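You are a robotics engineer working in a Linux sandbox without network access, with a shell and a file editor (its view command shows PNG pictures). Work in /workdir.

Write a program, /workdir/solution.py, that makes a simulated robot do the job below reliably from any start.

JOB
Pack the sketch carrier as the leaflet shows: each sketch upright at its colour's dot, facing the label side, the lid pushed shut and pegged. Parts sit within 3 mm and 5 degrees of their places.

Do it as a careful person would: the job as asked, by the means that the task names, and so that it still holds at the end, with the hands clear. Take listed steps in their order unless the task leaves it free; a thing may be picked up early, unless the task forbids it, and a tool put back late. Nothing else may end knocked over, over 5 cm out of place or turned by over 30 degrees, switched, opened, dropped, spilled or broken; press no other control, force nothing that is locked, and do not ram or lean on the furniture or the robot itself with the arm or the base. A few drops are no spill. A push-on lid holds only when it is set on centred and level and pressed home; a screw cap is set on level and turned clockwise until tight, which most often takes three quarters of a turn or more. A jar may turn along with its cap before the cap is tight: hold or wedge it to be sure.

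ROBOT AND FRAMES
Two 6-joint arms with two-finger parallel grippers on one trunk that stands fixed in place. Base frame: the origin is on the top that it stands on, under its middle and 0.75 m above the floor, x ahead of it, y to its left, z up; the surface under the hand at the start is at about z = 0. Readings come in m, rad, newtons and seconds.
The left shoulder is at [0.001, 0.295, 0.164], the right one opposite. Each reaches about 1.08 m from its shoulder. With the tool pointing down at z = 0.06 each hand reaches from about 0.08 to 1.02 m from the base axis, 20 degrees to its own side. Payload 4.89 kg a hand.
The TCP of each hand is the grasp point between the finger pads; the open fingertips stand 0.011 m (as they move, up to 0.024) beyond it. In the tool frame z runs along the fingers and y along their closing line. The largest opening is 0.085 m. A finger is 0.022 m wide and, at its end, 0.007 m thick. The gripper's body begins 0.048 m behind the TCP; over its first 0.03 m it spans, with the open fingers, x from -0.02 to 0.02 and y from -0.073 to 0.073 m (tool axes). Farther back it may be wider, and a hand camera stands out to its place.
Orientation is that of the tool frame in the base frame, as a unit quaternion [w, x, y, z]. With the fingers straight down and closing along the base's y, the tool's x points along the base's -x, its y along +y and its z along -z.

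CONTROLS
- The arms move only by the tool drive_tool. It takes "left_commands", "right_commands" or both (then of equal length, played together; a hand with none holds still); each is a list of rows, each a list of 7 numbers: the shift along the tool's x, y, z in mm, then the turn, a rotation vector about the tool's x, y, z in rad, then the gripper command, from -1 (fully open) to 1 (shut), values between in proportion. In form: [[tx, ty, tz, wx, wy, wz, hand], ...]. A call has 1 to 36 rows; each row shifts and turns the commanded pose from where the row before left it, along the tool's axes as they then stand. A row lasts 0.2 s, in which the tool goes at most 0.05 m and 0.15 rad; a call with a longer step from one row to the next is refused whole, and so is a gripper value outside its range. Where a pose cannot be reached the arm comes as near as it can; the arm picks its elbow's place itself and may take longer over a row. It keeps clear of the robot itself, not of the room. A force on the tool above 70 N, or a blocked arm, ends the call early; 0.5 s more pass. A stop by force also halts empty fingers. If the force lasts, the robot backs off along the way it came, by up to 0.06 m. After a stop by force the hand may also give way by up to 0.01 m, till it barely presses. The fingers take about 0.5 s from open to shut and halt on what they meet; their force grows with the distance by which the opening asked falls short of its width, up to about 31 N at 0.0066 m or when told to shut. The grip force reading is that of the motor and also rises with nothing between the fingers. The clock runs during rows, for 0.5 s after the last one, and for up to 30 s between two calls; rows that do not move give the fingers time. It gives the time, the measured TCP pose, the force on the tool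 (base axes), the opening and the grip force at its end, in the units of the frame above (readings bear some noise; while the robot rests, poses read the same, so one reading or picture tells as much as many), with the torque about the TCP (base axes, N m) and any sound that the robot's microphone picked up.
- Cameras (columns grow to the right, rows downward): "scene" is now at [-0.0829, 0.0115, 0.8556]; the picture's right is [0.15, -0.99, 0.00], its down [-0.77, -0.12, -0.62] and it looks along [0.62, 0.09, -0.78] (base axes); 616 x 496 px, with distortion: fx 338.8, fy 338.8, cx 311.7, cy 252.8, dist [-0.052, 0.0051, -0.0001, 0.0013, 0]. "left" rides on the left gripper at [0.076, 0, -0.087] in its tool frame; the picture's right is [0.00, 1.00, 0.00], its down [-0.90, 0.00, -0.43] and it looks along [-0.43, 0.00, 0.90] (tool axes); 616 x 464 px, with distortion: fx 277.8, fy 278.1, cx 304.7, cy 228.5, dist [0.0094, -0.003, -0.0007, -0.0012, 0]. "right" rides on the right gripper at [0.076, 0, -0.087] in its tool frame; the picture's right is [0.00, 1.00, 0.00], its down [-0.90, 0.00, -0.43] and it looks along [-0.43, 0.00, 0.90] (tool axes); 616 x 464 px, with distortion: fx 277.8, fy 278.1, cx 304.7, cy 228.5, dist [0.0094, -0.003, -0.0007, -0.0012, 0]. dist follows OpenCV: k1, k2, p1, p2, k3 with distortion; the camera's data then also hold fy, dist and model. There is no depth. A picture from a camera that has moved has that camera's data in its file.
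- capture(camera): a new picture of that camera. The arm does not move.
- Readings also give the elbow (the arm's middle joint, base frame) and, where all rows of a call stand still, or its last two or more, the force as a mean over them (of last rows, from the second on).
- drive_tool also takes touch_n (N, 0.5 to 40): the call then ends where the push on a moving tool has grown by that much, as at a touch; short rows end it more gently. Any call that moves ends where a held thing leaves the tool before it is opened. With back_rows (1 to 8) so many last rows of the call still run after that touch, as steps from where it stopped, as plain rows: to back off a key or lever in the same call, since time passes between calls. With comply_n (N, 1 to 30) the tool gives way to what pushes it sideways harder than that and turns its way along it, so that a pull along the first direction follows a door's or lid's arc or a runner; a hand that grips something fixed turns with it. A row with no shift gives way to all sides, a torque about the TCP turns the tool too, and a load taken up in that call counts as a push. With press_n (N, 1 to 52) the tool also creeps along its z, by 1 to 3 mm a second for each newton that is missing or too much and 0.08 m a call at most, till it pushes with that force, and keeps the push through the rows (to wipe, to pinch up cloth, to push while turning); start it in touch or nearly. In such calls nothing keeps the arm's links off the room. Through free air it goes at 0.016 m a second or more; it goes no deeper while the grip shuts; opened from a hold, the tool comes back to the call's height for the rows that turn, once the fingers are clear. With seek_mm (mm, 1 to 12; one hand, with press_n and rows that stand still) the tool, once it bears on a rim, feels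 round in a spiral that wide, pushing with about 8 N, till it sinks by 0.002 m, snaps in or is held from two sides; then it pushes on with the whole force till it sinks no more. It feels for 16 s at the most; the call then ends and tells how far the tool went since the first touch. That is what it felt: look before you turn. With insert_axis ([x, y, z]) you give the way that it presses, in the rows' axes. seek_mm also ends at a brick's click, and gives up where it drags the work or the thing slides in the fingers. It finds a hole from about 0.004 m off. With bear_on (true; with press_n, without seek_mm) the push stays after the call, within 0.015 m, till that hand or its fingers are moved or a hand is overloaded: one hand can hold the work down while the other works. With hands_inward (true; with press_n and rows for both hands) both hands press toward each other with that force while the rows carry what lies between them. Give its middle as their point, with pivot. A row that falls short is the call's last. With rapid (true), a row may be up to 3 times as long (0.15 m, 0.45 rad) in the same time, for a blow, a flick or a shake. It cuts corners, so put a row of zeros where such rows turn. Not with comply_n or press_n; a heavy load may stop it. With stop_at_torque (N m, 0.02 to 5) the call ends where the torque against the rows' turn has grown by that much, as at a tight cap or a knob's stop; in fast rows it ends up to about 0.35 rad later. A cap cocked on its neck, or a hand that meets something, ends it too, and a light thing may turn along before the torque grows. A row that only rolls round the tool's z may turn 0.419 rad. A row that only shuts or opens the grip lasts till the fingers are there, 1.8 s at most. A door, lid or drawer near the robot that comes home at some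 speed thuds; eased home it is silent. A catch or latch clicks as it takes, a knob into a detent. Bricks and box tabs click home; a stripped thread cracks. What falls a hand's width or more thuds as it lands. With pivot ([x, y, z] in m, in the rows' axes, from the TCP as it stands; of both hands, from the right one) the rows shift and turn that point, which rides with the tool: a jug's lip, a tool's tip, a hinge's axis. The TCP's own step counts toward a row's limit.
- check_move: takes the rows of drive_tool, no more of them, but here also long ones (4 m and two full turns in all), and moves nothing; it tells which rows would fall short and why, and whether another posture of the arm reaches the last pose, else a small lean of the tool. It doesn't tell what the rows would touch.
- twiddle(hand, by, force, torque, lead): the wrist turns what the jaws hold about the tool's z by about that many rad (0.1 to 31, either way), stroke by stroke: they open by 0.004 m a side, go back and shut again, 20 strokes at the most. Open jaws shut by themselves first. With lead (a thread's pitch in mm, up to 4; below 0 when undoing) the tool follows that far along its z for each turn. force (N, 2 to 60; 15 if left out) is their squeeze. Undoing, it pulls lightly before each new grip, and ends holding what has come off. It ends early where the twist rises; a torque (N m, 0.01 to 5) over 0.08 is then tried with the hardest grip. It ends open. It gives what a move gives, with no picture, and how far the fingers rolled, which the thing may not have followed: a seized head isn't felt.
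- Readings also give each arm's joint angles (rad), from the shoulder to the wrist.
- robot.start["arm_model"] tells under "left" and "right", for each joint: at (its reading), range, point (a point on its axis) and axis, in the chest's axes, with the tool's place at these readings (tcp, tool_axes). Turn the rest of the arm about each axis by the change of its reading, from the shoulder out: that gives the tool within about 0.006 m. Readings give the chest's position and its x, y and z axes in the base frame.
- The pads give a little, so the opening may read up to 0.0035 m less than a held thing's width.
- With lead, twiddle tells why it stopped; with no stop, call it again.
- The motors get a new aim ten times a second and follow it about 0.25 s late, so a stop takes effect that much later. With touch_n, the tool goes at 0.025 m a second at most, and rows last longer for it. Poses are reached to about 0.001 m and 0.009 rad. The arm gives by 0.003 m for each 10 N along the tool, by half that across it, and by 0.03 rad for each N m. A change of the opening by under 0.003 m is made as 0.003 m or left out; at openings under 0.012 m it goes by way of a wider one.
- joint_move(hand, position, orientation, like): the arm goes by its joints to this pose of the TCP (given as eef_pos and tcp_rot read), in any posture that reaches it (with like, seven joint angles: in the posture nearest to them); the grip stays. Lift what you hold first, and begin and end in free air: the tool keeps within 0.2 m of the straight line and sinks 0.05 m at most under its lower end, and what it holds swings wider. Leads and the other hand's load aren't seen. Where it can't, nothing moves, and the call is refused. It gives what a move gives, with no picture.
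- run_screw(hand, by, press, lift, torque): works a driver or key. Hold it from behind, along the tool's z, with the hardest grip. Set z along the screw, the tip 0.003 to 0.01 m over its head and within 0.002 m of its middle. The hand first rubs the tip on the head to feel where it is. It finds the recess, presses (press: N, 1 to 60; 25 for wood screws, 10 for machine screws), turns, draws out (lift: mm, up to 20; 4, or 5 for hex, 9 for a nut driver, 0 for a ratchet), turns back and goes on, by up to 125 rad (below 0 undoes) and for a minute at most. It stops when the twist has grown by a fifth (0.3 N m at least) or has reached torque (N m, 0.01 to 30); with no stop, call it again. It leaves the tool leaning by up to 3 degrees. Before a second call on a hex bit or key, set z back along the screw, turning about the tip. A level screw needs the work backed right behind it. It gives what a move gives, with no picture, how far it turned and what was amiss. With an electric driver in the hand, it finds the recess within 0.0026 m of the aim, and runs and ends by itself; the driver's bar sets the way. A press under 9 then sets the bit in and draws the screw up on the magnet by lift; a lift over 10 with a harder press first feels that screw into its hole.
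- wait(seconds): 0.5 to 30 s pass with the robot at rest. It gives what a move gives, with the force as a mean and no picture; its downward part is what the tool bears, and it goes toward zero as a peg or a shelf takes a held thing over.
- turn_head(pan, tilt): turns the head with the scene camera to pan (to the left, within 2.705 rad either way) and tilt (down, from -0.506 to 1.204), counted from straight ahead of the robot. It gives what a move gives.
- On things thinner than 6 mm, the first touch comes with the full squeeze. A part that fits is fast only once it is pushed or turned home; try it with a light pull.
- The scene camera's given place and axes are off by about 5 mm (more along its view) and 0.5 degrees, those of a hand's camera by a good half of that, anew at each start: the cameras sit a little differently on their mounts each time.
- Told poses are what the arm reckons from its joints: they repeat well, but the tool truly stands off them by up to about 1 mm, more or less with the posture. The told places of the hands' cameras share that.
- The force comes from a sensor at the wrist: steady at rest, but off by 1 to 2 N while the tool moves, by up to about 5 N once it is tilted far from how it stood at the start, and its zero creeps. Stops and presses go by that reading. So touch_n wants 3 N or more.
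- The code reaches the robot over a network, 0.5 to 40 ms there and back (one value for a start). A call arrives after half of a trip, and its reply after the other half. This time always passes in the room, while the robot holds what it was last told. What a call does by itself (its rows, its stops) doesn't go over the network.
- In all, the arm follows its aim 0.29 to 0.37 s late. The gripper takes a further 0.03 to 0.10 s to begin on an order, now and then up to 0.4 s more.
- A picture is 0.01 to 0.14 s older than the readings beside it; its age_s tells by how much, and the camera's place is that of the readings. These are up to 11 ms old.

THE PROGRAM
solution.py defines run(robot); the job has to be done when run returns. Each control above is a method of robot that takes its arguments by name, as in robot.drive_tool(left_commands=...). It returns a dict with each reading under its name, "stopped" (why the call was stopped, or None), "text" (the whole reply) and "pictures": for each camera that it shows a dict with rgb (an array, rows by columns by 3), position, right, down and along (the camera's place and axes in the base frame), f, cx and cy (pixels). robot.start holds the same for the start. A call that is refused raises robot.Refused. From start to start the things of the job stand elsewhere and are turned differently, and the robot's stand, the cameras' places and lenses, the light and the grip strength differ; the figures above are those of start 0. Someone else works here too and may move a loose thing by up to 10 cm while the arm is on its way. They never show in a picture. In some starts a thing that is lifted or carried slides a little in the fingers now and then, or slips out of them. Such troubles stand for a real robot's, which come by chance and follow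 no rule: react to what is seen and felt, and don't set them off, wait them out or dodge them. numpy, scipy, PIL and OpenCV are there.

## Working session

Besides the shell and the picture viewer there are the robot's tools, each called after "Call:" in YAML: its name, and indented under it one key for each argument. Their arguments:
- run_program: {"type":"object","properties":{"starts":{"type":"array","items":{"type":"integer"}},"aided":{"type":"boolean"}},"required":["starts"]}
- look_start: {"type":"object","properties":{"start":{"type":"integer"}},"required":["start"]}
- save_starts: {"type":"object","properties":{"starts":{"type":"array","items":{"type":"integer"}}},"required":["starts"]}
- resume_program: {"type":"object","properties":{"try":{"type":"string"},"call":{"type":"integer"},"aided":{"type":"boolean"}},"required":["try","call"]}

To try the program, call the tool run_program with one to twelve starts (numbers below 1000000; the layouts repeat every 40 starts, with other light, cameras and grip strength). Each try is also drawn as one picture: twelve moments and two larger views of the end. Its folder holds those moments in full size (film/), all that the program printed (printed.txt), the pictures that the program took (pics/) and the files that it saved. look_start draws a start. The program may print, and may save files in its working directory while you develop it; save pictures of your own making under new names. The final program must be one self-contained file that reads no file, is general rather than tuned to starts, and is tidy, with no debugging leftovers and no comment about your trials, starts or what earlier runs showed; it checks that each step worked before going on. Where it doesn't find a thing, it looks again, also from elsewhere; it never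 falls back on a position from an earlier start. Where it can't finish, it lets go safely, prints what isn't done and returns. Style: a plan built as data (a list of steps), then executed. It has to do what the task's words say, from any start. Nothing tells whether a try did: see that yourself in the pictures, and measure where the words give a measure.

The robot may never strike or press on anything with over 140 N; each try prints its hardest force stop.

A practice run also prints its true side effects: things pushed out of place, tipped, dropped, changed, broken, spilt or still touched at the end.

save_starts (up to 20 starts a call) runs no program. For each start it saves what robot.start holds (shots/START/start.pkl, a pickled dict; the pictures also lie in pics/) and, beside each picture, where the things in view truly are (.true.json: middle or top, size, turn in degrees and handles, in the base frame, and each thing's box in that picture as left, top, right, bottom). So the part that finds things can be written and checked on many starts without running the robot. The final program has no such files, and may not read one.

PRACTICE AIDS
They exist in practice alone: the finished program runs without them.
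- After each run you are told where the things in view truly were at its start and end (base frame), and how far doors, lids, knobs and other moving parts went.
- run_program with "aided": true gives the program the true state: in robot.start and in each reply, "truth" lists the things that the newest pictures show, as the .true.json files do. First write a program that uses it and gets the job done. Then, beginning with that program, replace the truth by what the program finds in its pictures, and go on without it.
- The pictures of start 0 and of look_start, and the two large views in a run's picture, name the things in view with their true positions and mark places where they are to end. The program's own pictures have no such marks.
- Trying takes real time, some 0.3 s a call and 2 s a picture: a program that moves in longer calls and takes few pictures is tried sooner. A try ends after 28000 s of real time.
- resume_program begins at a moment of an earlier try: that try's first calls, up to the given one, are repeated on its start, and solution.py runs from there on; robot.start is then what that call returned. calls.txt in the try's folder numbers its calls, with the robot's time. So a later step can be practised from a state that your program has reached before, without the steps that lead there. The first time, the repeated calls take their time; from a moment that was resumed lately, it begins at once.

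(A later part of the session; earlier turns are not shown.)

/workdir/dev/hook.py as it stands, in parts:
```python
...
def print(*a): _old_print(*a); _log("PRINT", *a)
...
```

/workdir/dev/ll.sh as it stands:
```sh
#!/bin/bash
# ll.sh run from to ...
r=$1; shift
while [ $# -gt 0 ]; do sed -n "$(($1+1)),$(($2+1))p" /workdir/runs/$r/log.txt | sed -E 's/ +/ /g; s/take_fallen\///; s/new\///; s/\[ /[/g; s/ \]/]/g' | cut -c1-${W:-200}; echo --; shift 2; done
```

Call:
run_program:
  starts: [29,30,31,32,33,34,35,36,37,38,39]
  aided: true

```text
start 29: the program ran to its end; ended at 377 s after 293 calls; force stops 0; side effects: none; picture: runs/030_start29/film.png
truly, at the start (base frame, m): pink sea sketch middle [0.611, -0.27, 0.056], turned 90.0 degrees; yellow sea sketch middle [0.501, 0.305, 0.056], turned 90.0 degrees; blue sea sketch middle [0.501, -0.27, 0.056], turned 90.0 degrees; green sea sketch middle [0.611, 0.305, 0.056], turned 90.0 degrees; orange sea sketch middle [0.721, -0.27, 0.056], turned 90.0 degrees; purple sea sketch middle [0.721, 0.305, 0.056], turned 90.0 degrees; sliding lid middle [0.688, 0.136, 0.023], turned 90.0 degrees; locking peg middle [0.684, -0.196, 0.027], turned -48.0 degrees; sketch carrier middle [0.565, -0.044, 0.065], turned 90.0 degrees; sketch carrier work board middle [0.6, 0.0, 0.015], turned 90.0 degrees; sketch carrier leaflet middle [0.315, -0.021, 0.133], turned 89.0 degrees
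truly, at the end (base frame, m): pink sea sketch middle [0.624, -0.054, 0.062], turned 92.0 degrees; yellow sea sketch middle [0.604, -0.056, 0.062], turned 92.0 degrees; blue sea sketch middle [0.584, -0.057, 0.062], turned 92.0 degrees; green sea sketch middle [0.565, -0.058, 0.062], turned 92.0 degrees; orange sea sketch middle [0.544, -0.057, 0.062], turned 92.0 degrees; purple sea sketch middle [0.525, -0.059, 0.062], turned 92.0 degrees; sliding lid middle [0.574, -0.047, 0.122], turned 92.0 degrees; locking peg middle [0.572, 0.015, 0.113], turned -48.0 degrees; sketch carrier leaflet middle [0.315, -0.021, 0.133], turned 89.0 degrees
The carrier is packed, shut and pegged.

start 30: the program ran to its end; ended at 443 s after 345 calls; force stops 0; side effects: none; picture: runs/030_start30/film.png
truly, at the start (base frame, m): pink sea sketch middle [0.561, -0.17, 0.056], turned 90.0 degrees; yellow sea sketch middle [0.451, 0.405, 0.056], turned 90.0 degrees; blue sea sketch middle [0.451, -0.17, 0.056], turned 90.0 degrees; green sea sketch middle [0.561, 0.405, 0.056], turned 90.0 degrees; orange sea sketch middle [0.671, -0.17, 0.056], turned 90.0 degrees; purple sea sketch middle [0.671, 0.405, 0.056], turned 90.0 degrees; sliding lid middle [0.638, 0.236, 0.023], turned 90.0 degrees; locking peg middle [0.622, -0.065, 0.027], turned 5.0 degrees; sketch carrier middle [0.515, 0.056, 0.065], turned 90.0 degrees; sketch carrier work board middle [0.55, 0.1, 0.015], turned 90.0 degrees; sketch carrier leaflet middle [0.239, -0.007, 0.133], turned 84.0 degrees
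truly, at the end (base frame, m): pink sea sketch middle [0.576, 0.046, 0.062], turned 93.0 degrees; yellow sea sketch middle [0.556, 0.045, 0.062], turned 93.0 degrees; blue sea sketch middle [0.536, 0.044, 0.062], turned 93.0 degrees; green sea sketch middle [0.516, 0.043, 0.062], turned 93.0 degrees; orange sea sketch middle [0.496, 0.043, 0.062], turned 93.0 degrees; purple sea sketch middle [0.476, 0.041, 0.062], turned 93.0 degrees; sliding lid middle [0.526, 0.053, 0.122], turned 93.0 degrees; locking peg middle [0.523, 0.115, 0.113], turned 13.0 degrees
slide the lid shut: the fingers missed it
peg the lid: it slipped out of the right hand
The carrier is packed, shut and pegged.

start 31: the program ran to its end; ended at 379 s after 293 calls; force stops 0; side effects: none; picture: runs/030_start31/film.png
truly, at the start (base frame, m): pink sea sketch middle [0.561, -0.27, 0.056], turned 90.0 degrees; yellow sea sketch middle [0.451, 0.305, 0.056], turned 90.0 degrees; blue sea sketch middle [0.451, -0.27, 0.056], turned 90.0 degrees; green sea sketch middle [0.561, 0.305, 0.056], turned 90.0 degrees; orange sea sketch middle [0.671, -0.27, 0.056], turned 90.0 degrees; purple sea sketch middle [0.671, 0.305, 0.056], turned 90.0 degrees; sliding lid middle [0.588, 0.129, 0.023], turned -1.0 degrees; locking peg middle [0.702, -0.174, 0.027], turned -3.0 degrees; sketch carrier middle [0.515, -0.044, 0.065], turned 90.0 degrees; sketch carrier work board middle [0.55, 0.0, 0.015], turned 90.0 degrees; sketch carrier leaflet middle [0.215, -0.021, 0.133], turned 103.0 degrees
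truly, at the end (base frame, m): pink sea sketch middle [0.572, -0.058, 0.062], turned 91.0 degrees; yellow sea sketch middle [0.551, -0.059, 0.062], turned 91.0 degrees; blue sea sketch middle [0.532, -0.059, 0.062], turned 91.0 degrees; green sea sketch middle [0.512, -0.059, 0.062], turned 91.0 degrees; orange sea sketch middle [0.491, -0.059, 0.062], turned 91.0 degrees; purple sea sketch middle [0.471, -0.06, 0.062], turned 91.0 degrees; sliding lid middle [0.522, -0.05, 0.122], turned 91.0 degrees; locking peg middle [0.521, 0.013, 0.113], turned -4.0 degrees
The carrier is packed, shut and pegged.

start 32: the program ran to its end; ended at 381 s after 293 calls; force stops 0; side effects: none; picture: runs/030_start32/film.png
truly, at the start (base frame, m): pink sea sketch middle [0.611, -0.32, 0.056], turned 90.0 degrees; yellow sea sketch middle [0.501, 0.255, 0.056], turned 90.0 degrees; blue sea sketch middle [0.501, -0.32, 0.056], turned 90.0 degrees; green sea sketch middle [0.611, 0.255, 0.056], turned 90.0 degrees; orange sea sketch middle [0.721, -0.32, 0.056], turned 90.0 degrees; purple sea sketch middle [0.721, 0.255, 0.056], turned 90.0 degrees; sliding lid middle [0.688, 0.086, 0.023], turned 90.0 degrees; locking peg middle [0.667, -0.151, 0.027], turned 157.0 degrees; sketch carrier middle [0.565, -0.094, 0.065], turned 90.0 degrees; sketch carrier work board middle [0.6, -0.05, 0.015], turned 90.0 degrees; sketch carrier leaflet middle [0.292, -0.079, 0.133], turned 88.0 degrees
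truly, at the end (base frame, m): pink sea sketch middle [0.62, -0.106, 0.062], turned 91.0 degrees; yellow sea sketch middle [0.6, -0.106, 0.062], turned 91.0 degrees; blue sea sketch middle [0.58, -0.106, 0.062], turned 91.0 degrees; green sea sketch middle [0.56, -0.107, 0.062], turned 91.0 degrees; orange sea sketch middle [0.539, -0.107, 0.062], turned 91.0 degrees; purple sea sketch middle [0.519, -0.107, 0.062], turned 91.0 degrees; sliding lid middle [0.57, -0.097, 0.122], turned 91.0 degrees; locking peg middle [0.568, -0.034, 0.113], turned -114.0 degrees; sketch carrier leaflet middle [0.292, -0.079, 0.133], turned 88.0 degrees
The carrier is packed, shut and pegged.

start 33: the program ran to its end; ended at 363 s after 293 calls; force stops 0; side effects: none; picture: runs/030_start33/film.png
truly, at the start (base frame, m): pink sea sketch middle [0.661, -0.27, 0.056], turned 90.0 degrees; yellow sea sketch middle [0.551, 0.305, 0.056], turned 90.0 degrees; blue sea sketch middle [0.551, -0.27, 0.056], turned 90.0 degrees; green sea sketch middle [0.661, 0.305, 0.056], turned 90.0 degrees; orange sea sketch middle [0.771, -0.27, 0.056], turned 90.0 degrees; purple sea sketch middle [0.771, 0.305, 0.056], turned 90.0 degrees; sliding lid middle [0.738, 0.136, 0.023], turned 90.0 degrees; locking peg middle [0.69, -0.163, 0.027], turned -23.0 degrees; sketch carrier leaflet middle [0.348, 0.009, 0.133], turned 98.0 degrees; sketch carrier middle [0.615, -0.044, 0.065], turned 90.0 degrees
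truly, at the end (base frame, m): pink sea sketch middle [0.674, -0.057, 0.062], turned 91.0 degrees; yellow sea sketch middle [0.654, -0.058, 0.062], turned 91.0 degrees; blue sea sketch middle [0.634, -0.059, 0.062], turned 91.0 degrees; green sea sketch middle [0.614, -0.059, 0.062], turned 91.0 degrees; orange sea sketch middle [0.594, -0.059, 0.062], turned 91.0 degrees; purple sea sketch middle [0.574, -0.06, 0.062], turned 91.0 degrees; sliding lid middle [0.624, -0.049, 0.122], turned 91.0 degrees; locking peg middle [0.623, 0.014, 0.113], turned -23.0 degrees; sketch carrier leaflet middle [0.348, 0.009, 0.133], turned 98.0 degrees
The carrier is packed, shut and pegged.

start 34: the program ran to its end; ended at 367 s after 293 calls; force stops 0; side effects: none; picture: runs/030_start34/film.png
truly, at the start (base frame, m): pink sea sketch middle [0.611, -0.32, 0.056], turned 90.0 degrees; yellow sea sketch middle [0.501, 0.255, 0.056], turned 90.0 degrees; blue sea sketch middle [0.501, -0.32, 0.056], turned 90.0 degrees; green sea sketch middle [0.611, 0.255, 0.056], turned 90.0 degrees; orange sea sketch middle [0.721, -0.32, 0.056], turned 90.0 degrees; purple sea sketch middle [0.721, 0.255, 0.056], turned 90.0 degrees; sliding lid middle [0.688, 0.086, 0.023], turned 90.0 degrees; locking peg middle [0.716, -0.194, 0.027], turned 142.0 degrees; sketch carrier middle [0.565, -0.094, 0.065], turned 90.0 degrees; sketch carrier work board middle [0.6, -0.05, 0.015], turned 90.0 degrees; sketch carrier leaflet middle [0.294, -0.117, 0.133], turned 97.0 degrees
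truly, at the end (base frame, m): pink sea sketch middle [0.624, -0.106, 0.062], turned 92.0 degrees; yellow sea sketch middle [0.604, -0.106, 0.062], turned 92.0 degrees; blue sea sketch middle [0.584, -0.109, 0.062], turned 92.0 degrees; green sea sketch middle [0.564, -0.109, 0.062], turned 92.0 degrees; orange sea sketch middle [0.544, -0.11, 0.062], turned 92.0 degrees; purple sea sketch middle [0.524, -0.109, 0.062], turned 92.0 degrees; sliding lid middle [0.574, -0.099, 0.122], turned 92.0 degrees; locking peg middle [0.573, -0.036, 0.113], turned 98.0 degrees; sketch carrier leaflet middle [0.294, -0.117, 0.133], turned 97.0 degrees
The carrier is packed, shut and pegged.

start 35: the program ran to its end; ended at 365 s after 296 calls; force stops 0; side effects: none; picture: runs/030_start35/film.png
truly, at the start (base frame, m): pink sea sketch middle [0.561, -0.32, 0.056], turned 90.0 degrees; yellow sea sketch middle [0.451, 0.255, 0.056], turned 90.0 degrees; blue sea sketch middle [0.451, -0.32, 0.056], turned 90.0 degrees; green sea sketch middle [0.561, 0.255, 0.056], turned 90.0 degrees; orange sea sketch middle [0.671, -0.32, 0.056], turned 90.0 degrees; purple sea sketch middle [0.671, 0.255, 0.056], turned 90.0 degrees; sliding lid middle [0.653, 0.09, 0.023], turned 106.0 degrees; locking peg middle [0.577, -0.231, 0.027], turned -25.0 degrees; sketch carrier middle [0.515, -0.094, 0.065], turned 90.0 degrees; sketch carrier leaflet middle [0.232, -0.026, 0.133], turned 97.0 degrees; sketch carrier work board middle [0.55, -0.05, 0.015], turned 90.0 degrees
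truly, at the end (base frame, m): pink sea sketch middle [0.572, -0.105, 0.062], turned 91.0 degrees; yellow sea sketch middle [0.552, -0.105, 0.062], turned 91.0 degrees; blue sea sketch middle [0.532, -0.106, 0.062], turned 91.0 degrees; green sea sketch middle [0.512, -0.106, 0.062], turned 91.0 degrees; orange sea sketch middle [0.492, -0.107, 0.062], turned 91.0 degrees; purple sea sketch middle [0.473, -0.108, 0.062], turned 91.0 degrees; sliding lid middle [0.522, -0.096, 0.122], turned 91.0 degrees; locking peg middle [0.521, -0.034, 0.113], turned -30.0 degrees; sketch carrier middle [0.522, -0.1, 0.065], turned 91.0 degrees; sketch carrier leaflet middle [0.232, -0.026, 0.133], turned 97.0 degrees
The carrier is packed, shut and pegged.

start 36: the program ran to its end; ended at 385 s after 297 calls; force stops 0; side effects: none; picture: runs/030_start36/film.png
truly, at the start (base frame, m): pink sea sketch middle [0.611, -0.22, 0.056], turned 90.0 degrees; yellow sea sketch middle [0.501, 0.355, 0.056], turned 90.0 degrees; blue sea sketch middle [0.501, -0.22, 0.056], turned 90.0 degrees; green sea sketch middle [0.611, 0.355, 0.056], turned 90.0 degrees; orange sea sketch middle [0.721, -0.22, 0.056], turned 90.0 degrees; purple sea sketch middle [0.721, 0.355, 0.056], turned 90.0 degrees; sliding lid middle [0.688, 0.186, 0.023], turned 90.0 degrees; sketch carrier leaflet middle [0.297, 0.005, 0.133], turned 84.0 degrees; sketch carrier middle [0.565, 0.006, 0.065], turned 90.0 degrees; sketch carrier work board middle [0.6, 0.05, 0.015], turned 90.0 degrees
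truly, at the end (base frame, m): pink sea sketch middle [0.622, -0.007, 0.062], turned 91.0 degrees; yellow sea sketch middle [0.602, -0.008, 0.062], turned 91.0 degrees; blue sea sketch middle [0.582, -0.008, 0.062], turned 91.0 degrees; green sea sketch middle [0.562, -0.009, 0.062], turned 91.0 degrees; orange sea sketch middle [0.542, -0.008, 0.062], turned 91.0 degrees; purple sea sketch middle [0.523, -0.01, 0.062], turned 91.0 degrees; sliding lid middle [0.572, 0.001, 0.122], turned 91.0 degrees
The carrier is packed, shut and pegged.

start 37: the program ran to its end; ended at 418 s after 321 calls; force stops 0; side effects: none; picture: runs/030_start37/film.png
truly, at the start (base frame, m): pink sea sketch middle [0.561, -0.27, 0.056], turned 90.0 degrees; yellow sea sketch middle [0.451, 0.305, 0.056], turned 90.0 degrees; blue sea sketch middle [0.451, -0.27, 0.056], turned 90.0 degrees; green sea sketch middle [0.561, 0.305, 0.056], turned 90.0 degrees; orange sea sketch middle [0.671, -0.27, 0.056], turned 90.0 degrees; purple sea sketch middle [0.671, 0.305, 0.056], turned 90.0 degrees; sliding lid middle [0.638, 0.136, 0.023], turned 90.0 degrees; locking peg middle [0.689, -0.156, 0.027], turned 15.0 degrees; sketch carrier middle [0.515, -0.044, 0.065], turned 90.0 degrees; sketch carrier work board middle [0.55, 0.0, 0.015], turned 90.0 degrees; sketch carrier leaflet middle [0.225, -0.021, 0.133], turned 99.0 degrees
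truly, at the end (base frame, m): pink sea sketch middle [0.573, -0.056, 0.062], turned 92.0 degrees; yellow sea sketch middle [0.554, -0.057, 0.062], turned 92.0 degrees; blue sea sketch middle [0.534, -0.058, 0.062], turned 92.0 degrees; green sea sketch middle [0.513, -0.058, 0.062], turned 92.0 degrees; orange sea sketch middle [0.493, -0.06, 0.062], turned 92.0 degrees; purple sea sketch middle [0.474, -0.06, 0.062], turned 92.0 degrees; sliding lid middle [0.523, -0.049, 0.122], turned 92.0 degrees; locking peg middle [0.521, 0.014, 0.113], turned 14.0 degrees
peg the lid: it slipped out of the right hand
The carrier is packed, shut and pegged.

start 38: the program ran to its end; ended at 801 s after 580 calls; force stops 0; side effects: none; picture: runs/030_start38/film.png
truly, at the start (base frame, m): pink sea sketch middle [0.511, -0.22, 0.056], turned 90.0 degrees; yellow sea sketch middle [0.401, 0.355, 0.056], turned 90.0 degrees; blue sea sketch middle [0.401, -0.22, 0.056], turned 90.0 degrees; green sea sketch middle [0.511, 0.355, 0.056], turned 90.0 degrees; orange sea sketch middle [0.621, -0.22, 0.056], turned 90.0 degrees; purple sea sketch middle [0.621, 0.355, 0.056], turned 90.0 degrees; sliding lid middle [0.562, 0.187, 0.023], turned 78.0 degrees; locking peg middle [0.568, -0.073, 0.027], turned -104.0 degrees; sketch carrier middle [0.465, 0.006, 0.065], turned 90.0 degrees; sketch carrier work board middle [0.5, 0.05, 0.015], turned 90.0 degrees; sketch carrier leaflet middle [0.172, 0.031, 0.133], turned 92.0 degrees
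truly, at the end (base frame, m): pink sea sketch middle [0.526, -0.006, 0.062], turned 92.0 degrees; yellow sea sketch middle [0.506, -0.006, 0.062], turned 92.0 degrees; blue sea sketch middle [0.486, -0.008, 0.062], turned 92.0 degrees; green sea sketch middle [0.465, -0.008, 0.062], turned 92.0 degrees; orange sea sketch middle [0.445, -0.008, 0.062], turned 92.0 degrees; purple sea sketch middle [0.426, -0.008, 0.062], turned 92.0 degrees; sliding lid middle [0.475, 0.002, 0.122], turned 92.0 degrees
peg the lid: it doesn't show
peg the lid: it doesn't show
peg the lid: it doesn't show
peg the lid: it doesn't show
peg the lid: it doesn't show
peg the lid: it doesn't show
Not done: peg the lid; take the hands away

start 39: the program ran to its end; ended at 563 s after 439 calls; force stops 0; side effects: none; picture: runs/030_start39/film.png
truly, at the start (base frame, m): pink sea sketch middle [0.511, -0.22, 0.056], turned 90.0 degrees; yellow sea sketch middle [0.401, 0.355, 0.056], turned 90.0 degrees; blue sea sketch middle [0.401, -0.22, 0.056], turned 90.0 degrees; green sea sketch middle [0.511, 0.355, 0.056], turned 90.0 degrees; orange sea sketch middle [0.621, -0.22, 0.056], turned 90.0 degrees; purple sea sketch middle [0.621, 0.355, 0.056], turned 90.0 degrees; sliding lid middle [0.541, 0.182, 0.023], turned 6.0 degrees; locking peg middle [0.655, -0.044, 0.027], turned 148.0 degrees; sketch carrier middle [0.465, 0.006, 0.065], turned 90.0 degrees; sketch carrier work board middle [0.5, 0.05, 0.015], turned 90.0 degrees; sketch carrier leaflet middle [0.185, -0.007, 0.133], turned 91.0 degrees
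truly, at the end (base frame, m): pink sea sketch middle [0.525, -0.004, 0.062], turned 91.0 degrees; yellow sea sketch middle [0.505, -0.005, 0.062], turned 92.0 degrees; blue sea sketch middle [0.485, -0.006, 0.062], turned 91.0 degrees; green sea sketch middle [0.465, -0.008, 0.062], turned 92.0 degrees; orange sea sketch middle [0.445, -0.008, 0.062], turned 92.0 degrees; purple sea sketch middle [0.425, -0.008, 0.062], turned 91.0 degrees; sliding lid middle [0.475, 0.003, 0.122], turned 92.0 degrees
peg the lid: it slipped out of the right hand
peg the lid: it doesn't show
peg the lid: it doesn't show
peg the lid: it doesn't show
peg the lid: it doesn't show
peg the lid: it doesn't show
Not done: peg the lid; take the hands away
```

```bash
cd /workdir; for s in 30 37 39; do echo "== $s"; n=$(grep -n "===== peg" runs/030_start$s/log.txt | cut -d: -f1); m=$(grep -n "PRINT peg" runs/030_start$s/log.txt | head -1| cut -d: -f1); W=210 dev/ll.sh 030_start$s $((m-9)) $((m+9)); done
```

```text
== 30
 crossing [621.2 -65.8 35.8] 0.3
 373.1 r peg_lid/locate_peg [621.4 -69.4 153.] e[-0.5 0.3 -0.7] r[-0.1 0.1 -0.] F[0.1 -0.9 -0.2] gap30.4 
 PIC 54 right peg_lid/locate_peg TRUTH 
 find_peg [621.5 -66. 35.8] y0.0 t0.0,0.0
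 374.4 r peg_lid/take/reach_for [621.7 -74.6 77.4] e[0.3 0. -0.1] r[0. 0.2 -0.2] F[0. -0.8 -0.4] gap30.4 
 376.0 r peg_lid/take/reach_for [621.4 -69.4 53.] e[-0.2 0.1 0.3] r[-0.1 0.1 -0.] F[0. -0.8 0.] gap30.4 
 377.6 r peg_lid/take [621.4 -69.4 53.] e[-0.2 0.1 0.4] r[-0.1 0.1 -0.] F[0.2 -0.6 0.1] gap16.0 
 378.9 r peg_lid/lift [621.4 -69.4 240.] e[0.4 0. -94.5] r[0. 0. -0.1] F[0.1 -0.7 -0.9] gap0.0 stopped in row 5 (right hand): the held thing left the tool; the commanded pose is now the 
PRINT peg the lid: it slipped out of the right hand
 380.6 r clear_hands/clear/release [621.8 -69.4 145.5] e[0. 0. -0.2] r[0. 0. 0.] F[-0.2 -0.4 -1.1] gap10.1 
 382.0 r clear_hands/clear/release [622.2 -77.7 184.6] e[-0.4 -0.2 0.4] r[0. 0. 0.] F[-0.2 -0.8 -0.8] gap10.1 
 389.0 r clear_hands/clear/park [360. -340. 380.] e[-0.8 0.8 0.1] r[0. -0.2 -0.] F[0.1 -0.1 0.] gap10.1 
 396.1 r peg_lid/peg_is_home/watch_carrier [523.9 109.9 210.] e[1.2 -1.3 -0.2] r[-0.2 0.1 -0.1] F[-0.3 -0.2 -0.1] gap10.1 
 PIC 55 right peg_lid/peg_is_home/watch_carrier TRUTH peg [620. -65. 27.] y12.0 t0
 fit_carrier 6 [526.1 49.6 0.] y2.9 t0.0,0.0
 find_peg None
 398.9 r peg_lid/locate_peg/peg_views [656.5 -106.4 222.8] e[0.1 -0.4 -0.] r[0.2 -0. -0.2] F[0.2 -0.1 0.3] gap30.1 
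 PIC 56 right peg_lid/locate_peg/peg_views TRUTH 
 find_peg [619.4 -66. 35.] y0.0 t0.0,0.0
--
== 37
 crossing [688.2 -156.4 36.] 0.4
 352.4 r peg_lid/locate_peg [688.2 -156.4 153.5] e[0.6 -0.4 0.2] r[-0.2 -0. 0.1] F[-0.2 -0.1 0.3] gap30.4 
 PIC 50 right peg_lid/locate_peg TRUTH 
 find_peg [688.5 -156.2 36.] y0.0 t0.0,0.0
 353.8 r peg_lid/take/reach_for [688.2 -156.4 78.5] e[-0. -0.6 -0.] r[-0.1 0.1 0.1] F[0. -0.2 0.3] gap30.4 
 355.5 r peg_lid/take/reach_for [688.2 -156.4 53.5] e[0.2 0.5 0.2] r[-0.2 -0. 0.1] F[-0.4 0.2 0.1] gap30.4 
 357.1 r peg_lid/take [688.2 -156.4 53.5] e[0.2 0.5 0.2] r[-0.2 -0. 0.1] F[-0.4 0.1 0.4] gap15.5 
 358.6 r peg_lid/lift [688.2 -156.4 240.] e[-0.1 0.3 -95.1] r[-0.2 -0. 0.1] F[-0.6 0.1 -0.6] gap0.0 stopped in row 5 (right hand): the held thing left the tool; the commanded pose is now the 
PRINT peg the lid: it slipped out of the right hand
 360.3 r clear_hands/clear/release [688.1 -156.1 144.9] e[0. 0. 0.1] r[0. 0. 0.] F[0. -0.2 -0.7] gap9.9 
 361.8 r clear_hands/clear/release [688.1 -156. 184.9] e[0.1 -0. -0.1] r[0. 0. 0.] F[-0.2 -0.2 -0.3] gap9.9 
 368.8 r clear_hands/clear/park [360. -340. 380.] e[-0.1 -0.2 -0.2] r[0.3 0. 0.2] F[0.2 0.4 0.2] gap9.9 
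 376.0 r peg_lid/peg_is_home/watch_carrier [522.1 8.1 210.] e[0.1 -0.2 -0.4] r[-0.3 -0.2 0.1] F[0. -0.3 0.3] gap9.9 
 PIC 51 right peg_lid/peg_is_home/watch_carrier TRUTH peg [688. -156. 27.] y14.0 t0
 fit_carrier 6 [523.1 -51. 0.] y1.4 t0.0,0.0
 find_peg None
 378.8 r peg_lid/locate_peg/peg_views [653.2 -206.3 223.] e[0.6 0. -0.3] r[-0. -0.2 -0.1] F[-0.3 0.1 0.1] gap30.0 
 PIC 52 right peg_lid/locate_peg/peg_views TRUTH 
 find_peg [687.2 -155.6 35.] y0.0 t0.0,0.0
--
== 39
 crossing [653.4 -45.2 36.3] 0.2
 350.6 r peg_lid/locate_peg [653.4 -45.2 153.8] e[-0.1 -0.5 0.2] r[0. 0. -0.2] F[0.3 -0.3 0.8] gap30.3 
 PIC 51 right peg_lid/locate_peg TRUTH 
 find_peg [653.7 -44.6 36.3] y0.0 t0.0,0.0
 351.8 r peg_lid/take/reach_for [653.4 -45.2 78.8] e[0.3 -0.2 -0.1] r[0. 0. -0.2] F[0.1 0. 0.8] gap30.3 
 353.5 r peg_lid/take/reach_for [653.4 -45.2 53.8] e[-0.3 -0.5 -0.1] r[0. 0. -0.2] F[0.8 0. 0.7] gap30.3 
 355.1 r peg_lid/take [653.4 -45.2 53.8] e[-0.3 -0.5 -0.2] r[0. -0. 0.3] F[0.3 -0.5 0.6] gap15.6 
 357.0 r peg_lid/lift [653.4 -45.2 240.] e[-0.4 -0.4 -18.6] r[0.1 -0.1 0.3] F[0.2 -0.5 0.] gap0.0 stopped in row 8 (right hand): the held thing left the tool; the commanded pose is now the thud
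PRINT peg the lid: it slipped out of the right hand
 358.6 r clear_hands/clear/release [653. -45.6 221.4] e[0.1 0. 0.1] r[0. 0. 0.] F[0.5 -0.3 0.1] gap9.9 
 360.3 r clear_hands/clear/release [652.9 -45.7 261.4] e[-0.2 -0.1 -0.1] r[0. 0. 0.] F[-0.1 -0.6 -0.2] gap9.9 
 366.8 r clear_hands/clear/park [360. -340. 380.] e[0.4 0.4 0.1] r[0. -0.2 0.2] F[0.2 -0.1 0.1] gap9.9 
 373.9 r peg_lid/peg_is_home/watch_carrier [475. 60.7 210.] e[-0.2 -0.4 -0.9] r[0.1 0.2 0.1] F[0.1 -0.1 1.2] gap9.9 
 PIC 52 right peg_lid/peg_is_home/watch_carrier TRUTH peg [667. -38. 13.] y36.0 t113
 fit_carrier 6 [474.1 -0.5 0.] y1.6 t0.0,0.0
 find_peg None
 376.6 r peg_lid/locate_peg/peg_views [604.1 -156.4 222.9] e[-0.4 -0.2 -0.1] r[-0.2 0. -0.2] F[-0.1 -0.5 0.6] gap30.0 
 PIC 53 right peg_lid/locate_peg/peg_views TRUTH 
 find_peg None
--
```

```bash
cd /workdir; s=38; n=$(grep -n "===== peg" runs/030_start$s/log.txt | cut -d: -f1); W=170 dev/ll.sh 030_start$s $((n)) $((n+48)); grep -n -o "PIC [0-9]* .*peg \[[^]]*\] y[-0-9.]* t[0-9]*" runs/030_start38/log.txt | sed -E 's/ +/ /g; s/TRUTH.*peg/ peg/' | cut -c1-150
```

```text
 338.5 l peg_lid/park [360. 340. 380.] e[0.1 0.9 -1.4] r[-0.2 0.3 0.1] F[-0.4 0. 0.1] gap40.0 
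 346.6 r peg_lid/locate_peg/peg_views [605.4 -155.1 222.7] e[0.6 -1.1 0.2] r[-0.3 -0.2 -0.3] F[0.8 -0.1 -0.4] gap29.6 
 PIC 47 right peg_lid/locate_peg/peg_views TRUTH 
 find_peg None
 353.6 r peg_lid/locate_peg/peg_views [606.3 16. 222.7] e[0. -0.1 -0.4] r[-0.2 -0.2 -0.2] F[0.7 0.1 -0.1] gap29.6 
 PIC 48 right peg_lid/locate_peg/peg_views TRUTH 
 find_peg [568.2 -72.2 35.] y0.0 t0.0,0.0
 360.8 r peg_lid/locate_peg/sight_peg [568.9 -107.7 183.5] e[0.2 -0.5 0.2] r[0.1 -0.2 0.1] F[0.6 0.6 -0.8] gap29.6 
 PIC 49 right peg_lid/locate_peg/sight_peg TRUTH 
 find_peg [568.3 -73.1 35.] y0.0 t0.0,0.0
 365.3 r peg_lid/locate_peg/sight_peg [602.8 -81.7 183.5] e[0. -0. 0.2] r[-0.2 0. -0.1] F[0.1 0.4 -0.8] gap29.6 
 PIC 50 right peg_lid/locate_peg/sight_peg TRUTH 
 find_peg [567.2 -73.1 35.] y0.0 t0.0,0.0
 crossing [568.2 -73.6 36.6] 0.6
 375.3 r peg_lid/locate_peg/peg_views [606.3 198.9 249.8] e[-0.3 -0.8 -1.1] r[-0.2 -0.1 0.2] F[0.4 -0.1 -0.6] gap29.6 
 PIC 51 right peg_lid/locate_peg/peg_views TRUTH 
 find_peg None
 379.8 r peg_lid/locate_peg/peg_views [280.2 -99. 285.9] e[-0.4 0.2 -0.1] r[-0.2 -0.2 0.] F[0.5 0.4 -0.5] gap29.6 
 PIC 52 right peg_lid/locate_peg/peg_views TRUTH 
 find_peg None
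 383.3 r peg_lid/locate_peg/peg_views [308.5 218.5 285.9] e[0.2 -0.4 -0.3] r[0.1 0.2 0.1] F[0.2 0.2 0.] gap29.6 
 PIC 53 right peg_lid/locate_peg/peg_views TRUTH 
 find_peg None
 389.1 r peg_lid/locate_peg/peg_views [575.3 -328. 249.8] e[-0.6 -0.5 -0.1] r[0.1 0.2 -0.2] F[0.5 0.4 0.3] gap29.6 
 PIC 54 right peg_lid/locate_peg/peg_views TRUTH 
 find_peg [568.7 -72.9 35.] y0.0 t0.0,0.0
 392.2 r peg_lid/locate_peg/sight_peg [569.4 -108.4 183.5] e[-0.2 0.6 -0.8] r[-0. 0.2 0.1] F[0.1 -0.4 -0.1] gap29.6 
 PIC 55 right peg_lid/locate_peg/sight_peg TRUTH 
 find_peg [568. -73. 35.] y0.0 t0.0,0.0
 396.6 r peg_lid/locate_peg/sight_peg [602.5 -81.6 183.5] e[0.1 0.2 0.2] r[-0.1 0. -0.2] F[0. 0.4 -0.2] gap29.6 
 PIC 56 right peg_lid/locate_peg/sight_peg TRUTH 
 find_peg [566.7 -73.1 35.] y0.0 t0.0,0.0
 crossing [567.8 -73.6 36.9] 0.6
PRINT peg the lid: it doesn't show
 406.7 r clear_hands/clear/park [360. -340. 380.] e[0. -0.6 0.4] r[0.1 -0.1 0.3] F[1. 0.6 -0.3] gap29.6 
 414.0 r peg_lid/peg_is_home/watch_carrier [474.1 60.4 210.] e[0.8 -0.2 -0.9] r[0. -0.2 0.1] F[0.3 0.4 -0.1] gap29.6 
 PIC 57 right peg_lid/peg_is_home/watch_carrier TRUTH 
 fit_carrier 6 [476. -0.5 0.] y1.6 t0.0,0.0
 find_peg None
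 416.9 r peg_lid/locate_peg/peg_views [605.5 -156.1 222.7] e[0.4 -0.7 -0.3] r[-0.2 0. -0.2] F[0.4 0.2 -0.5] gap29.6 
 PIC 58 right peg_lid/locate_peg/peg_views TRUTH 
 find_peg None
 424.0 r peg_lid/locate_peg/peg_views [606.4 15. 222.7] e[-0. 0.1 -0.1] r[-0.2 0.1 -0.2] F[0.8 0.6 -0.2] gap29.6 
 PIC 59 right peg_lid/locate_peg/peg_views TRUTH 
 find_peg [568.2 -72.8 35.] y0.0 t0.0,0.0
 431.1 r peg_lid/locate_peg/sight_peg [568.8 -108.3 183.5] e[-0.4 -0.3 0.1] r[-0. 0.2 -0.3] F[-0.2 0.5 0.5] gap29.6 
 PIC 60 right peg_lid/locate_peg/sight_peg TRUTH 
 find_peg [568. -73. 35.] y0.0 t0.0,0.0
 435.6 r peg_lid/locate_peg/sight_peg [602.4 -81.6 183.5] e[-0.6 -0.2 -0.3] r[0.1 0.2 0.] F[0.1 0.3 0.2] gap29.6 
--
4:PIC 1 left find_carrier/overviews  peg [568. -73. 27.] y-104.0 t0
```

```bash
cd /workdir; grep -H "left the tool" runs/01[1-7]*/log.txt runs/030*/log.txt | sed -E 's/ +/ /g; s/runs\///; s/\/log.txt//; s/e\[.*gap/ gap/; s/; the commanded.*is now//' | cut -c1-170; python3 - <<'EOF'
import re
for r in ['030_start38','030_start29','030_start33']:
    step='';out=[]
    for l in open(f'/workdir/runs/{r}/log.txt'):
        if l.startswith('====='): step=l.split()[3]; out.append('\n'+step)
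        m=re.match(r'\s+fit_carrier \d \[\s*([-\d.]+)\s+([-\d.]+).*y([-\d.]+)',l)
        if m: out.append('(%s,%s,%s)'%m.groups())
    print(r,' '.join(out))
EOF
```

```text
015_start1: 242.5 l pack_sketch/insert_sketch/watch_carrier [526.6 35.8 240. ]  gap0.0 stopped in row 9 (left hand): the held thing left the tool the thud
015_start10: 91.5 l pack_sketch/take_sketch/lift [502.4 353.5 240. ]  gap0.0 stopped in row 5 (left hand): the held thing left the tool the 
015_start7: 268.7 l shut_lid/slide_lid_in/lift [587.9 204.9 240. ]  gap0.0 stopped in row 8 (left hand): the held thing left the tool the thud
017_start21: 205.4 r pack_sketch/take_sketch/lift [ 623. -270.6 240. ]  gap0.0 stopped in row 6 (right hand): the held thing left the tool the 
017_start22: 199.7 r pack_sketch/insert_sketch/watch_carrier [487. -12.4 240. ]  gap0.0 stopped in row 7 (right hand): the held thing left the tool the thud
017_start23: 91.1 l pack_sketch/take_sketch/lift [501.8 255.7 240. ]  gap0.0 stopped in row 5 (left hand): the held thing left the tool the 
017_start23: 230.2 r pack_sketch/take_sketch/lift [ 722.2 -320.7 240. ]  gap0.0 stopped in row 5 (right hand): the held thing left the tool the 
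030_start30: 378.9 r peg_lid/lift [621.4 -69.4 240. ]  gap0.0 stopped in row 5 (right hand): the held thing left the tool the 
030_start37: 358.6 r peg_lid/lift [ 688.2 -156.4 240. ]  gap0.0 stopped in row 5 (right hand): the held thing left the tool the 
030_start39: 357.0 r peg_lid/lift [653.4 -45.2 240. ]  gap0.0 stopped in row 8 (right hand): the held thing left the tool the thud
030_start38 
carrier (466.9,10.9,0.0) 
left (467.5,6.1,-0.1) 
right (463.7,10.7,-0.1) 
pink (465.3,6.4,-0.1) (466.7,6.,0.0) 
yellow (466.7,7.1,-0.1) (469.2,6.5,0.5) 
blue (469.6,5.7,0.5) (471.9,4.9,1.2) 
green (471.9,5.7,1.2) (474.,5.7,1.6) 
orange (474.1,4.6,1.6) (475.7,4.7,1.8) 
purple (475.4,5.6,1.8) (474.8,5.9,1.8) 
lid (474.5,6.,1.8) (475.8,0.5,1.6) 
lid (476.,-0.5,1.6) (475.9,-0.5,1.6) (476.1,-0.2,1.6) (476.,-0.6,1.6) (476.,-0.3,1.5)
030_start29 
carrier (565.8,-43.1,-0.1) 
left (566.2,-44.,-0.2) 
right (562.5,-43.8,0.2) 
pink (564.5,-43.6,0.1) (565.4,-44.1,0.3) 
yellow (567.,-44.1,0.3) (569.4,-44.5,0.9) 
blue (567.8,-44.6,0.8) (569.2,-44.8,1.3) 
green (570.9,-44.8,1.3) (573.4,-44.8,1.9) 
orange (572.1,-45.2,1.9) (573.1,-45.,2.0) 
purple (574.7,-44.7,2.1) (573.9,-44.2,2.0) 
lid (575.4,-44.5,2.8) (575.2,-49.8,2.3) 
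lid (573.9,-50.1,2.1) (573.6,-50.4,2.1) 
hands
030_start33 
carrier (616.3,-42.4,-0.1) 
left (616.6,-42.5,-0.1) 
right (614.9,-43.1,-0.3) 
pink (615.3,-42.2,-0.2) (617.7,-42.3,-0.0) 
yellow (618.7,-43.4,-0.0) (620.6,-44.1,0.4) 
blue (619.9,-43.2,0.4) (622.1,-43.5,1.0) 
green (623.,-44.3,1.0) (625.7,-44.7,1.4) 
orange (624.4,-43.9,1.5) (625.4,-43.6,1.7) 
purple (626.8,-44.7,1.7) (625.,-44.7,1.5) 
lid (624.5,-44.4,1.6) (625.5,-51.4,1.2) 
lid (623.7,-50.5,1.3) (624.,-50.5,1.2) 
hands
```

```bash
cd /workdir; cat dev/exp_rel.py; n=$(grep -n "===== pack the blue" runs/030_start38/log.txt | cut -d: -f1); W=170 dev/ll.sh 030_start38 $((n+8)) $((n+34)); grep -l exp_rel runs/*/solution.py; grep -l "REL" runs/01[23]*/log.txt runs/01[23]*/printed.txt
```

```text
def run(robot):
    G=lambda w: 1-2*w/0.085
    def go(rows,**k):
        r=robot.drive_tool(left_commands=rows,**k); return r
    def where():
        v=View(robot.capture(camera='left')['pictures']['left'])
        c=fit_carrier(v,find_dots(v,[0.52,0.07,0],0.09)); return np.r_[c.origin[:2]*1000,c.yaw]
    Z=lambda mm,g,n=1:[[0,0,mm,0,0,0,g]]*n
    np.set_printoptions(precision=2,suppress=True)
    variants={
     'still7':lambda:Z(0,G(.007),3),
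     'one7':lambda:Z(0,G(.007),1),
     'still6':lambda:Z(0,G(.006),3),
     'rise7':lambda:Z(-0.3,G(.007),3),
     'rise6.5':lambda:Z(-0.3,G(.0065),3),
     'still8':lambda:Z(0,G(.008),3),
     'rise6':lambda:Z(-0.3,G(.006),3),
     'still5':lambda:Z(0,G(.005),3),
    }
    last=None; z0=robot.start['left_eef_pos'][2]; t=robot.start['clock']
    for rep in range(2):
      for n,f in variants.items():
        rows=f(); g=rows[-1][6]
        r=go(rows); dt=r['clock']-t-0.2*len(rows); gap=r['left_finger_gap']; F=r['left_ft_force']; gf=r['left_grasp_force']
        r=go(Z(-10,g,7)+Z(0,g,2)); gap2=r['left_finger_gap']; st=r['stopped']
        w=where(); print(n,round(dt,2),gap,gap2,gf,F,None if last is None else w-last,st)
        r=go(Z(0,G(.03),2)); r=go(Z(0,G(.008),2))
        dx=0 if last is None else (w-last)[0]
        r=go([[0,float(dx),0,0,0,0,G(.008)]]+Z((r['left_eef_pos'][2]-0.112)*1000/7,G(.008),7)); r=go(Z(0,1,3)); t=r['clock']; last=w
 132.9 r take_standing [402.6 -219.9 166.] e[-0.2 -0.3 0.1] r[-0. -0. 0.2] F[0.5 -0.5 0.2] gap40.0 
 133.8 r take_standing/take/reach_for [402.6 -219.9 131.] e[0.2 -0.2 0.7] r[-0. 0. -0.3] F[0.6 -0.1 -0.4] gap40.0 
 135.8 r take_standing/take/reach_for [402.6 -219.9 106.] e[0.1 -0.2 -0.2] r[-0.1 0.1 -0.1] F[0.2 -0.1 -0.1] gap40.0 
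 137.8 r take_standing/take [402.6 -219.9 106.] e[-0.3 -0.2 -0.2] r[-0.2 0.5 -0.] F[-2.3 0.4 0.] gap2.8 
 139.7 r take_standing/lift [402.6 -219.9 240.] e[-0.1 -0.2 -0.3] r[-0.1 0.1 -0.1] F[0.4 -0.1 -1.1] gap2.8 
 142.3 r insert_sketch/watch_carrier [479.4 -9.9 240.] e[0. 0.9 -0.6] r[0.2 0.3 -0.1] F[0.9 0. -1.6] gap2.8 
 PIC 27 right insert_sketch/watch_carrier TRUTH blue [479. -9. 189.] y90.0 t0
 fit_carrier 6 [469.6 5.7 0.] y0.5 t0.0,0.0
 held_sketch [479.1 -8.9 190.2] y0.3 t-0.3,0.4 d[0. -0. 0.7]
 143.6 r insert_sketch/lower_into_slot [479.7 2.5 226.2] e[-0.1 -0.6 0.2] r[-0.2 0.2 -0.2] F[0.6 0.2 -0.7] gap2.8 
 145.5 r insert_sketch/lower_into_slot [479.7 2.5 209.7] e[0. 0.4 -0.3] r[-0.2 -0.1 0.2] F[-0.1 0.1 -1.1] gap2.8 
 146.9 r insert_sketch/lower_into_slot [479.7 -0.5 209.8] e[0.3 0.8 -0.5] r[-0.2 -0.1 0.2] F[0.4 0.2 -0.7] gap2.8 
 149.6 r insert_sketch/lower_into_slot [479.7 -0.5 190.3] e[0.2 0.7 0.2] r[-0.2 -0.1 0.2] F[1. -0.2 -0.6] gap2.8 
 153.4 r insert_sketch/lower_into_slot [479.7 -0.5 119.3] e[0.1 -0.5 0.7] r[-0.2 -0.1 0.2] F[-0.5 -0.5 -0.6] gap2.8 
 155.3 r insert_sketch/lower_into_slot [479.7 -0.5 107.3] e[0.2 -0.5 4.6] r[0.1 0. 0.2] F[0.8 0.1 0.2] gap2.8 TOUCH 
 156.9 r insert_sketch/release [478.7 -1. 111.8] e[0.5 0.5 -0.1] r[-0.1 -0.1 0.] F[2.6 0.6 0.] gap8.4 
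 158.4 r insert_sketch/release [478.7 -0.9 151.8] e[0.3 0.2 0.8] r[-0.1 -0.1 0.] F[0.9 -0.2 -1.7] gap8.0 
 159.4 r [478.8 -0.8 172.2] e[0.2 -0. -0.6] r[0. 0. -0.] F[0.9 -0.3 -1.1] gap60.4 
 160.8 r sketch_is_packed/watch_carrier [479.6 5.8 210.] e[-0. 0.3 -0.2] r[-0.2 -0. 0.2] F[1.6 0. -1.1] gap60.4 
 PIC 28 right sketch_is_packed/watch_carrier TRUTH pink [522. 0. 62.] y91.0 t0; yellow [502. -1. 62.] y91.0 t0; blue [482. -2. 62.] y91.0 t0; carrier [472. 4. 65.] y91.0 
 fit_carrier 6 [471.9 4.9 0.] y1.2 t0.0,0.0
 edge_shows True
===== pack the green sketch
 PIC 29 scene sketch_spots/pictures/scene TRUTH 
 spot_sketch green [537.9 363.7 56.]
 164.6 r locate_standing/sight_standing/park [360. -340. 380.] e[-1.4 1.3 -0.4] r[-0.1 -0.2 0.2] F[0.9 0.2 -0.7] gap60.0 
 167.6 l take_standing/locate_standing/sight_standing [447.9 333.7 210.] e[-0. 0.2 0.] r[-0.1 -0.1 0.4] F[0. 0.3 1.2] gap14.8 
--
```

View /workdir/runs/030_start39/film.png

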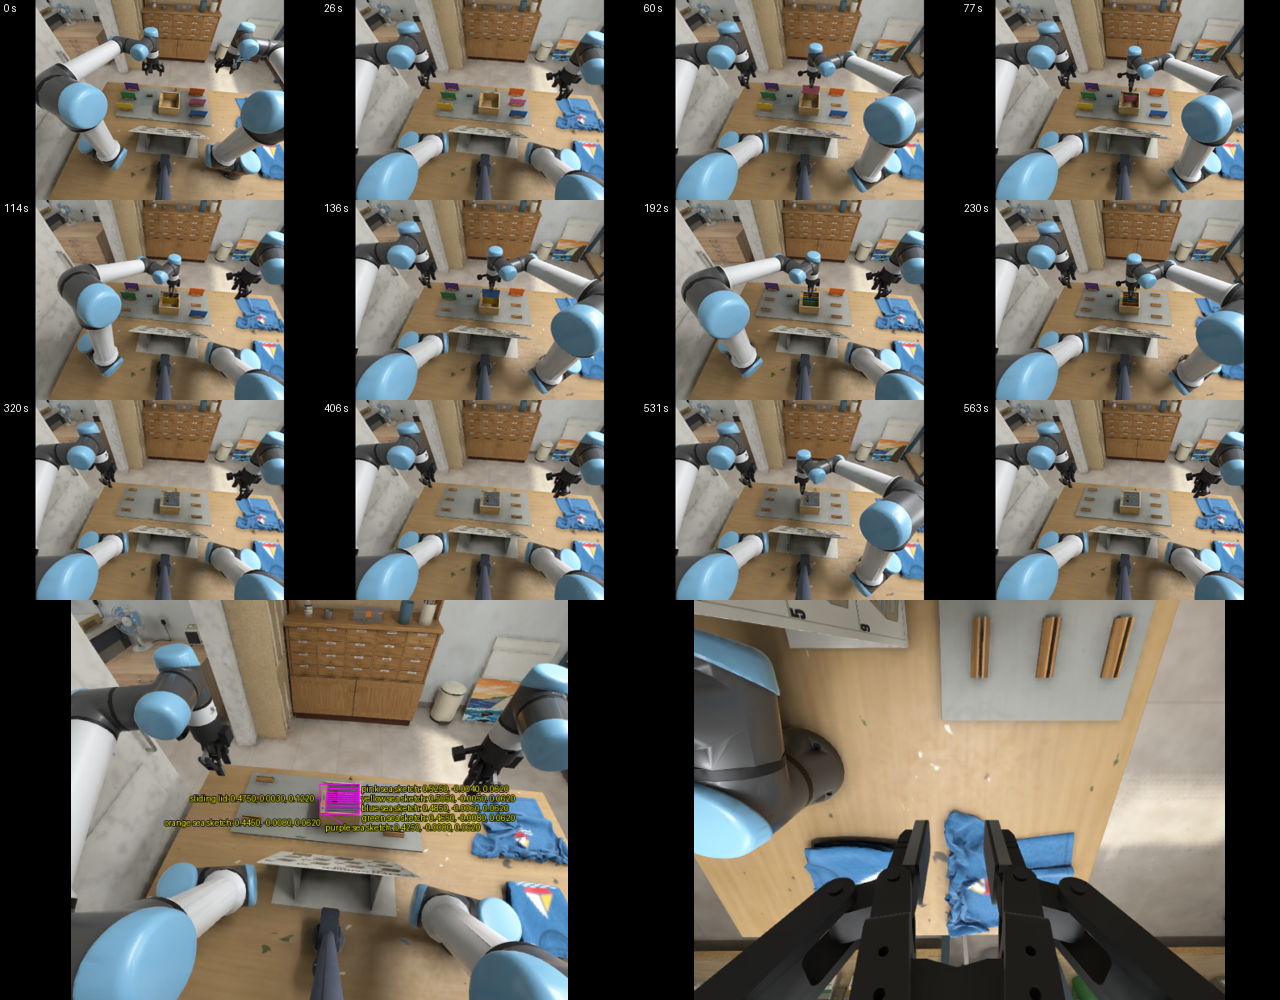

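```bash
cd /workdir; grep -n -E "PIC|find_peg|crossing" runs/030_start39/log.txt | sed -n '/PIC 52 /,/PIC 60 /p' | sed -E 's/ +/ /g' | cut -c1-140; cd dev; cat show.py; python3 show.py 2 1 030_start39:53,54,55,58
```

```text
280: PIC 52 right peg_lid/peg_is_home/watch_carrier TRUTH peg [667. -38. 13.] y36.0 t113
282: find_peg None
284: PIC 53 right peg_lid/locate_peg/peg_views TRUTH 
285: find_peg None
287: PIC 54 right peg_lid/locate_peg/peg_views TRUTH 
288: find_peg None
290: PIC 55 right peg_lid/locate_peg/peg_views TRUTH 
291: find_peg None
293: PIC 56 right peg_lid/locate_peg/peg_views TRUTH 
294: find_peg None
296: PIC 57 right peg_lid/locate_peg/peg_views TRUTH 
297: find_peg None
299: PIC 58 right peg_lid/locate_peg/peg_views TRUTH 
300: find_peg None
304: PIC 59 right peg_lid/peg_is_home/watch_carrier TRUTH 
306: find_peg None
308: PIC 60 right peg_lid/locate_peg/peg_views TRUTH 
from common import *
# show.py cols scale run:n,n,n run:n ...
ims=[]
for a in sys.argv[3:]:
    r,ns=a.split(':')
    for n in ns.split(','):
        im=np.clip(rp(r,int(n))[0].rgb,0,255).astype(np.uint8).copy(); cv2.putText(im,f'{r} {n}',(5,18),0,0.6,(255,0,0),2); ims.append(im)
mont(ims,int(sys.argv[1]),scale=float(sys.argv[2]))
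```

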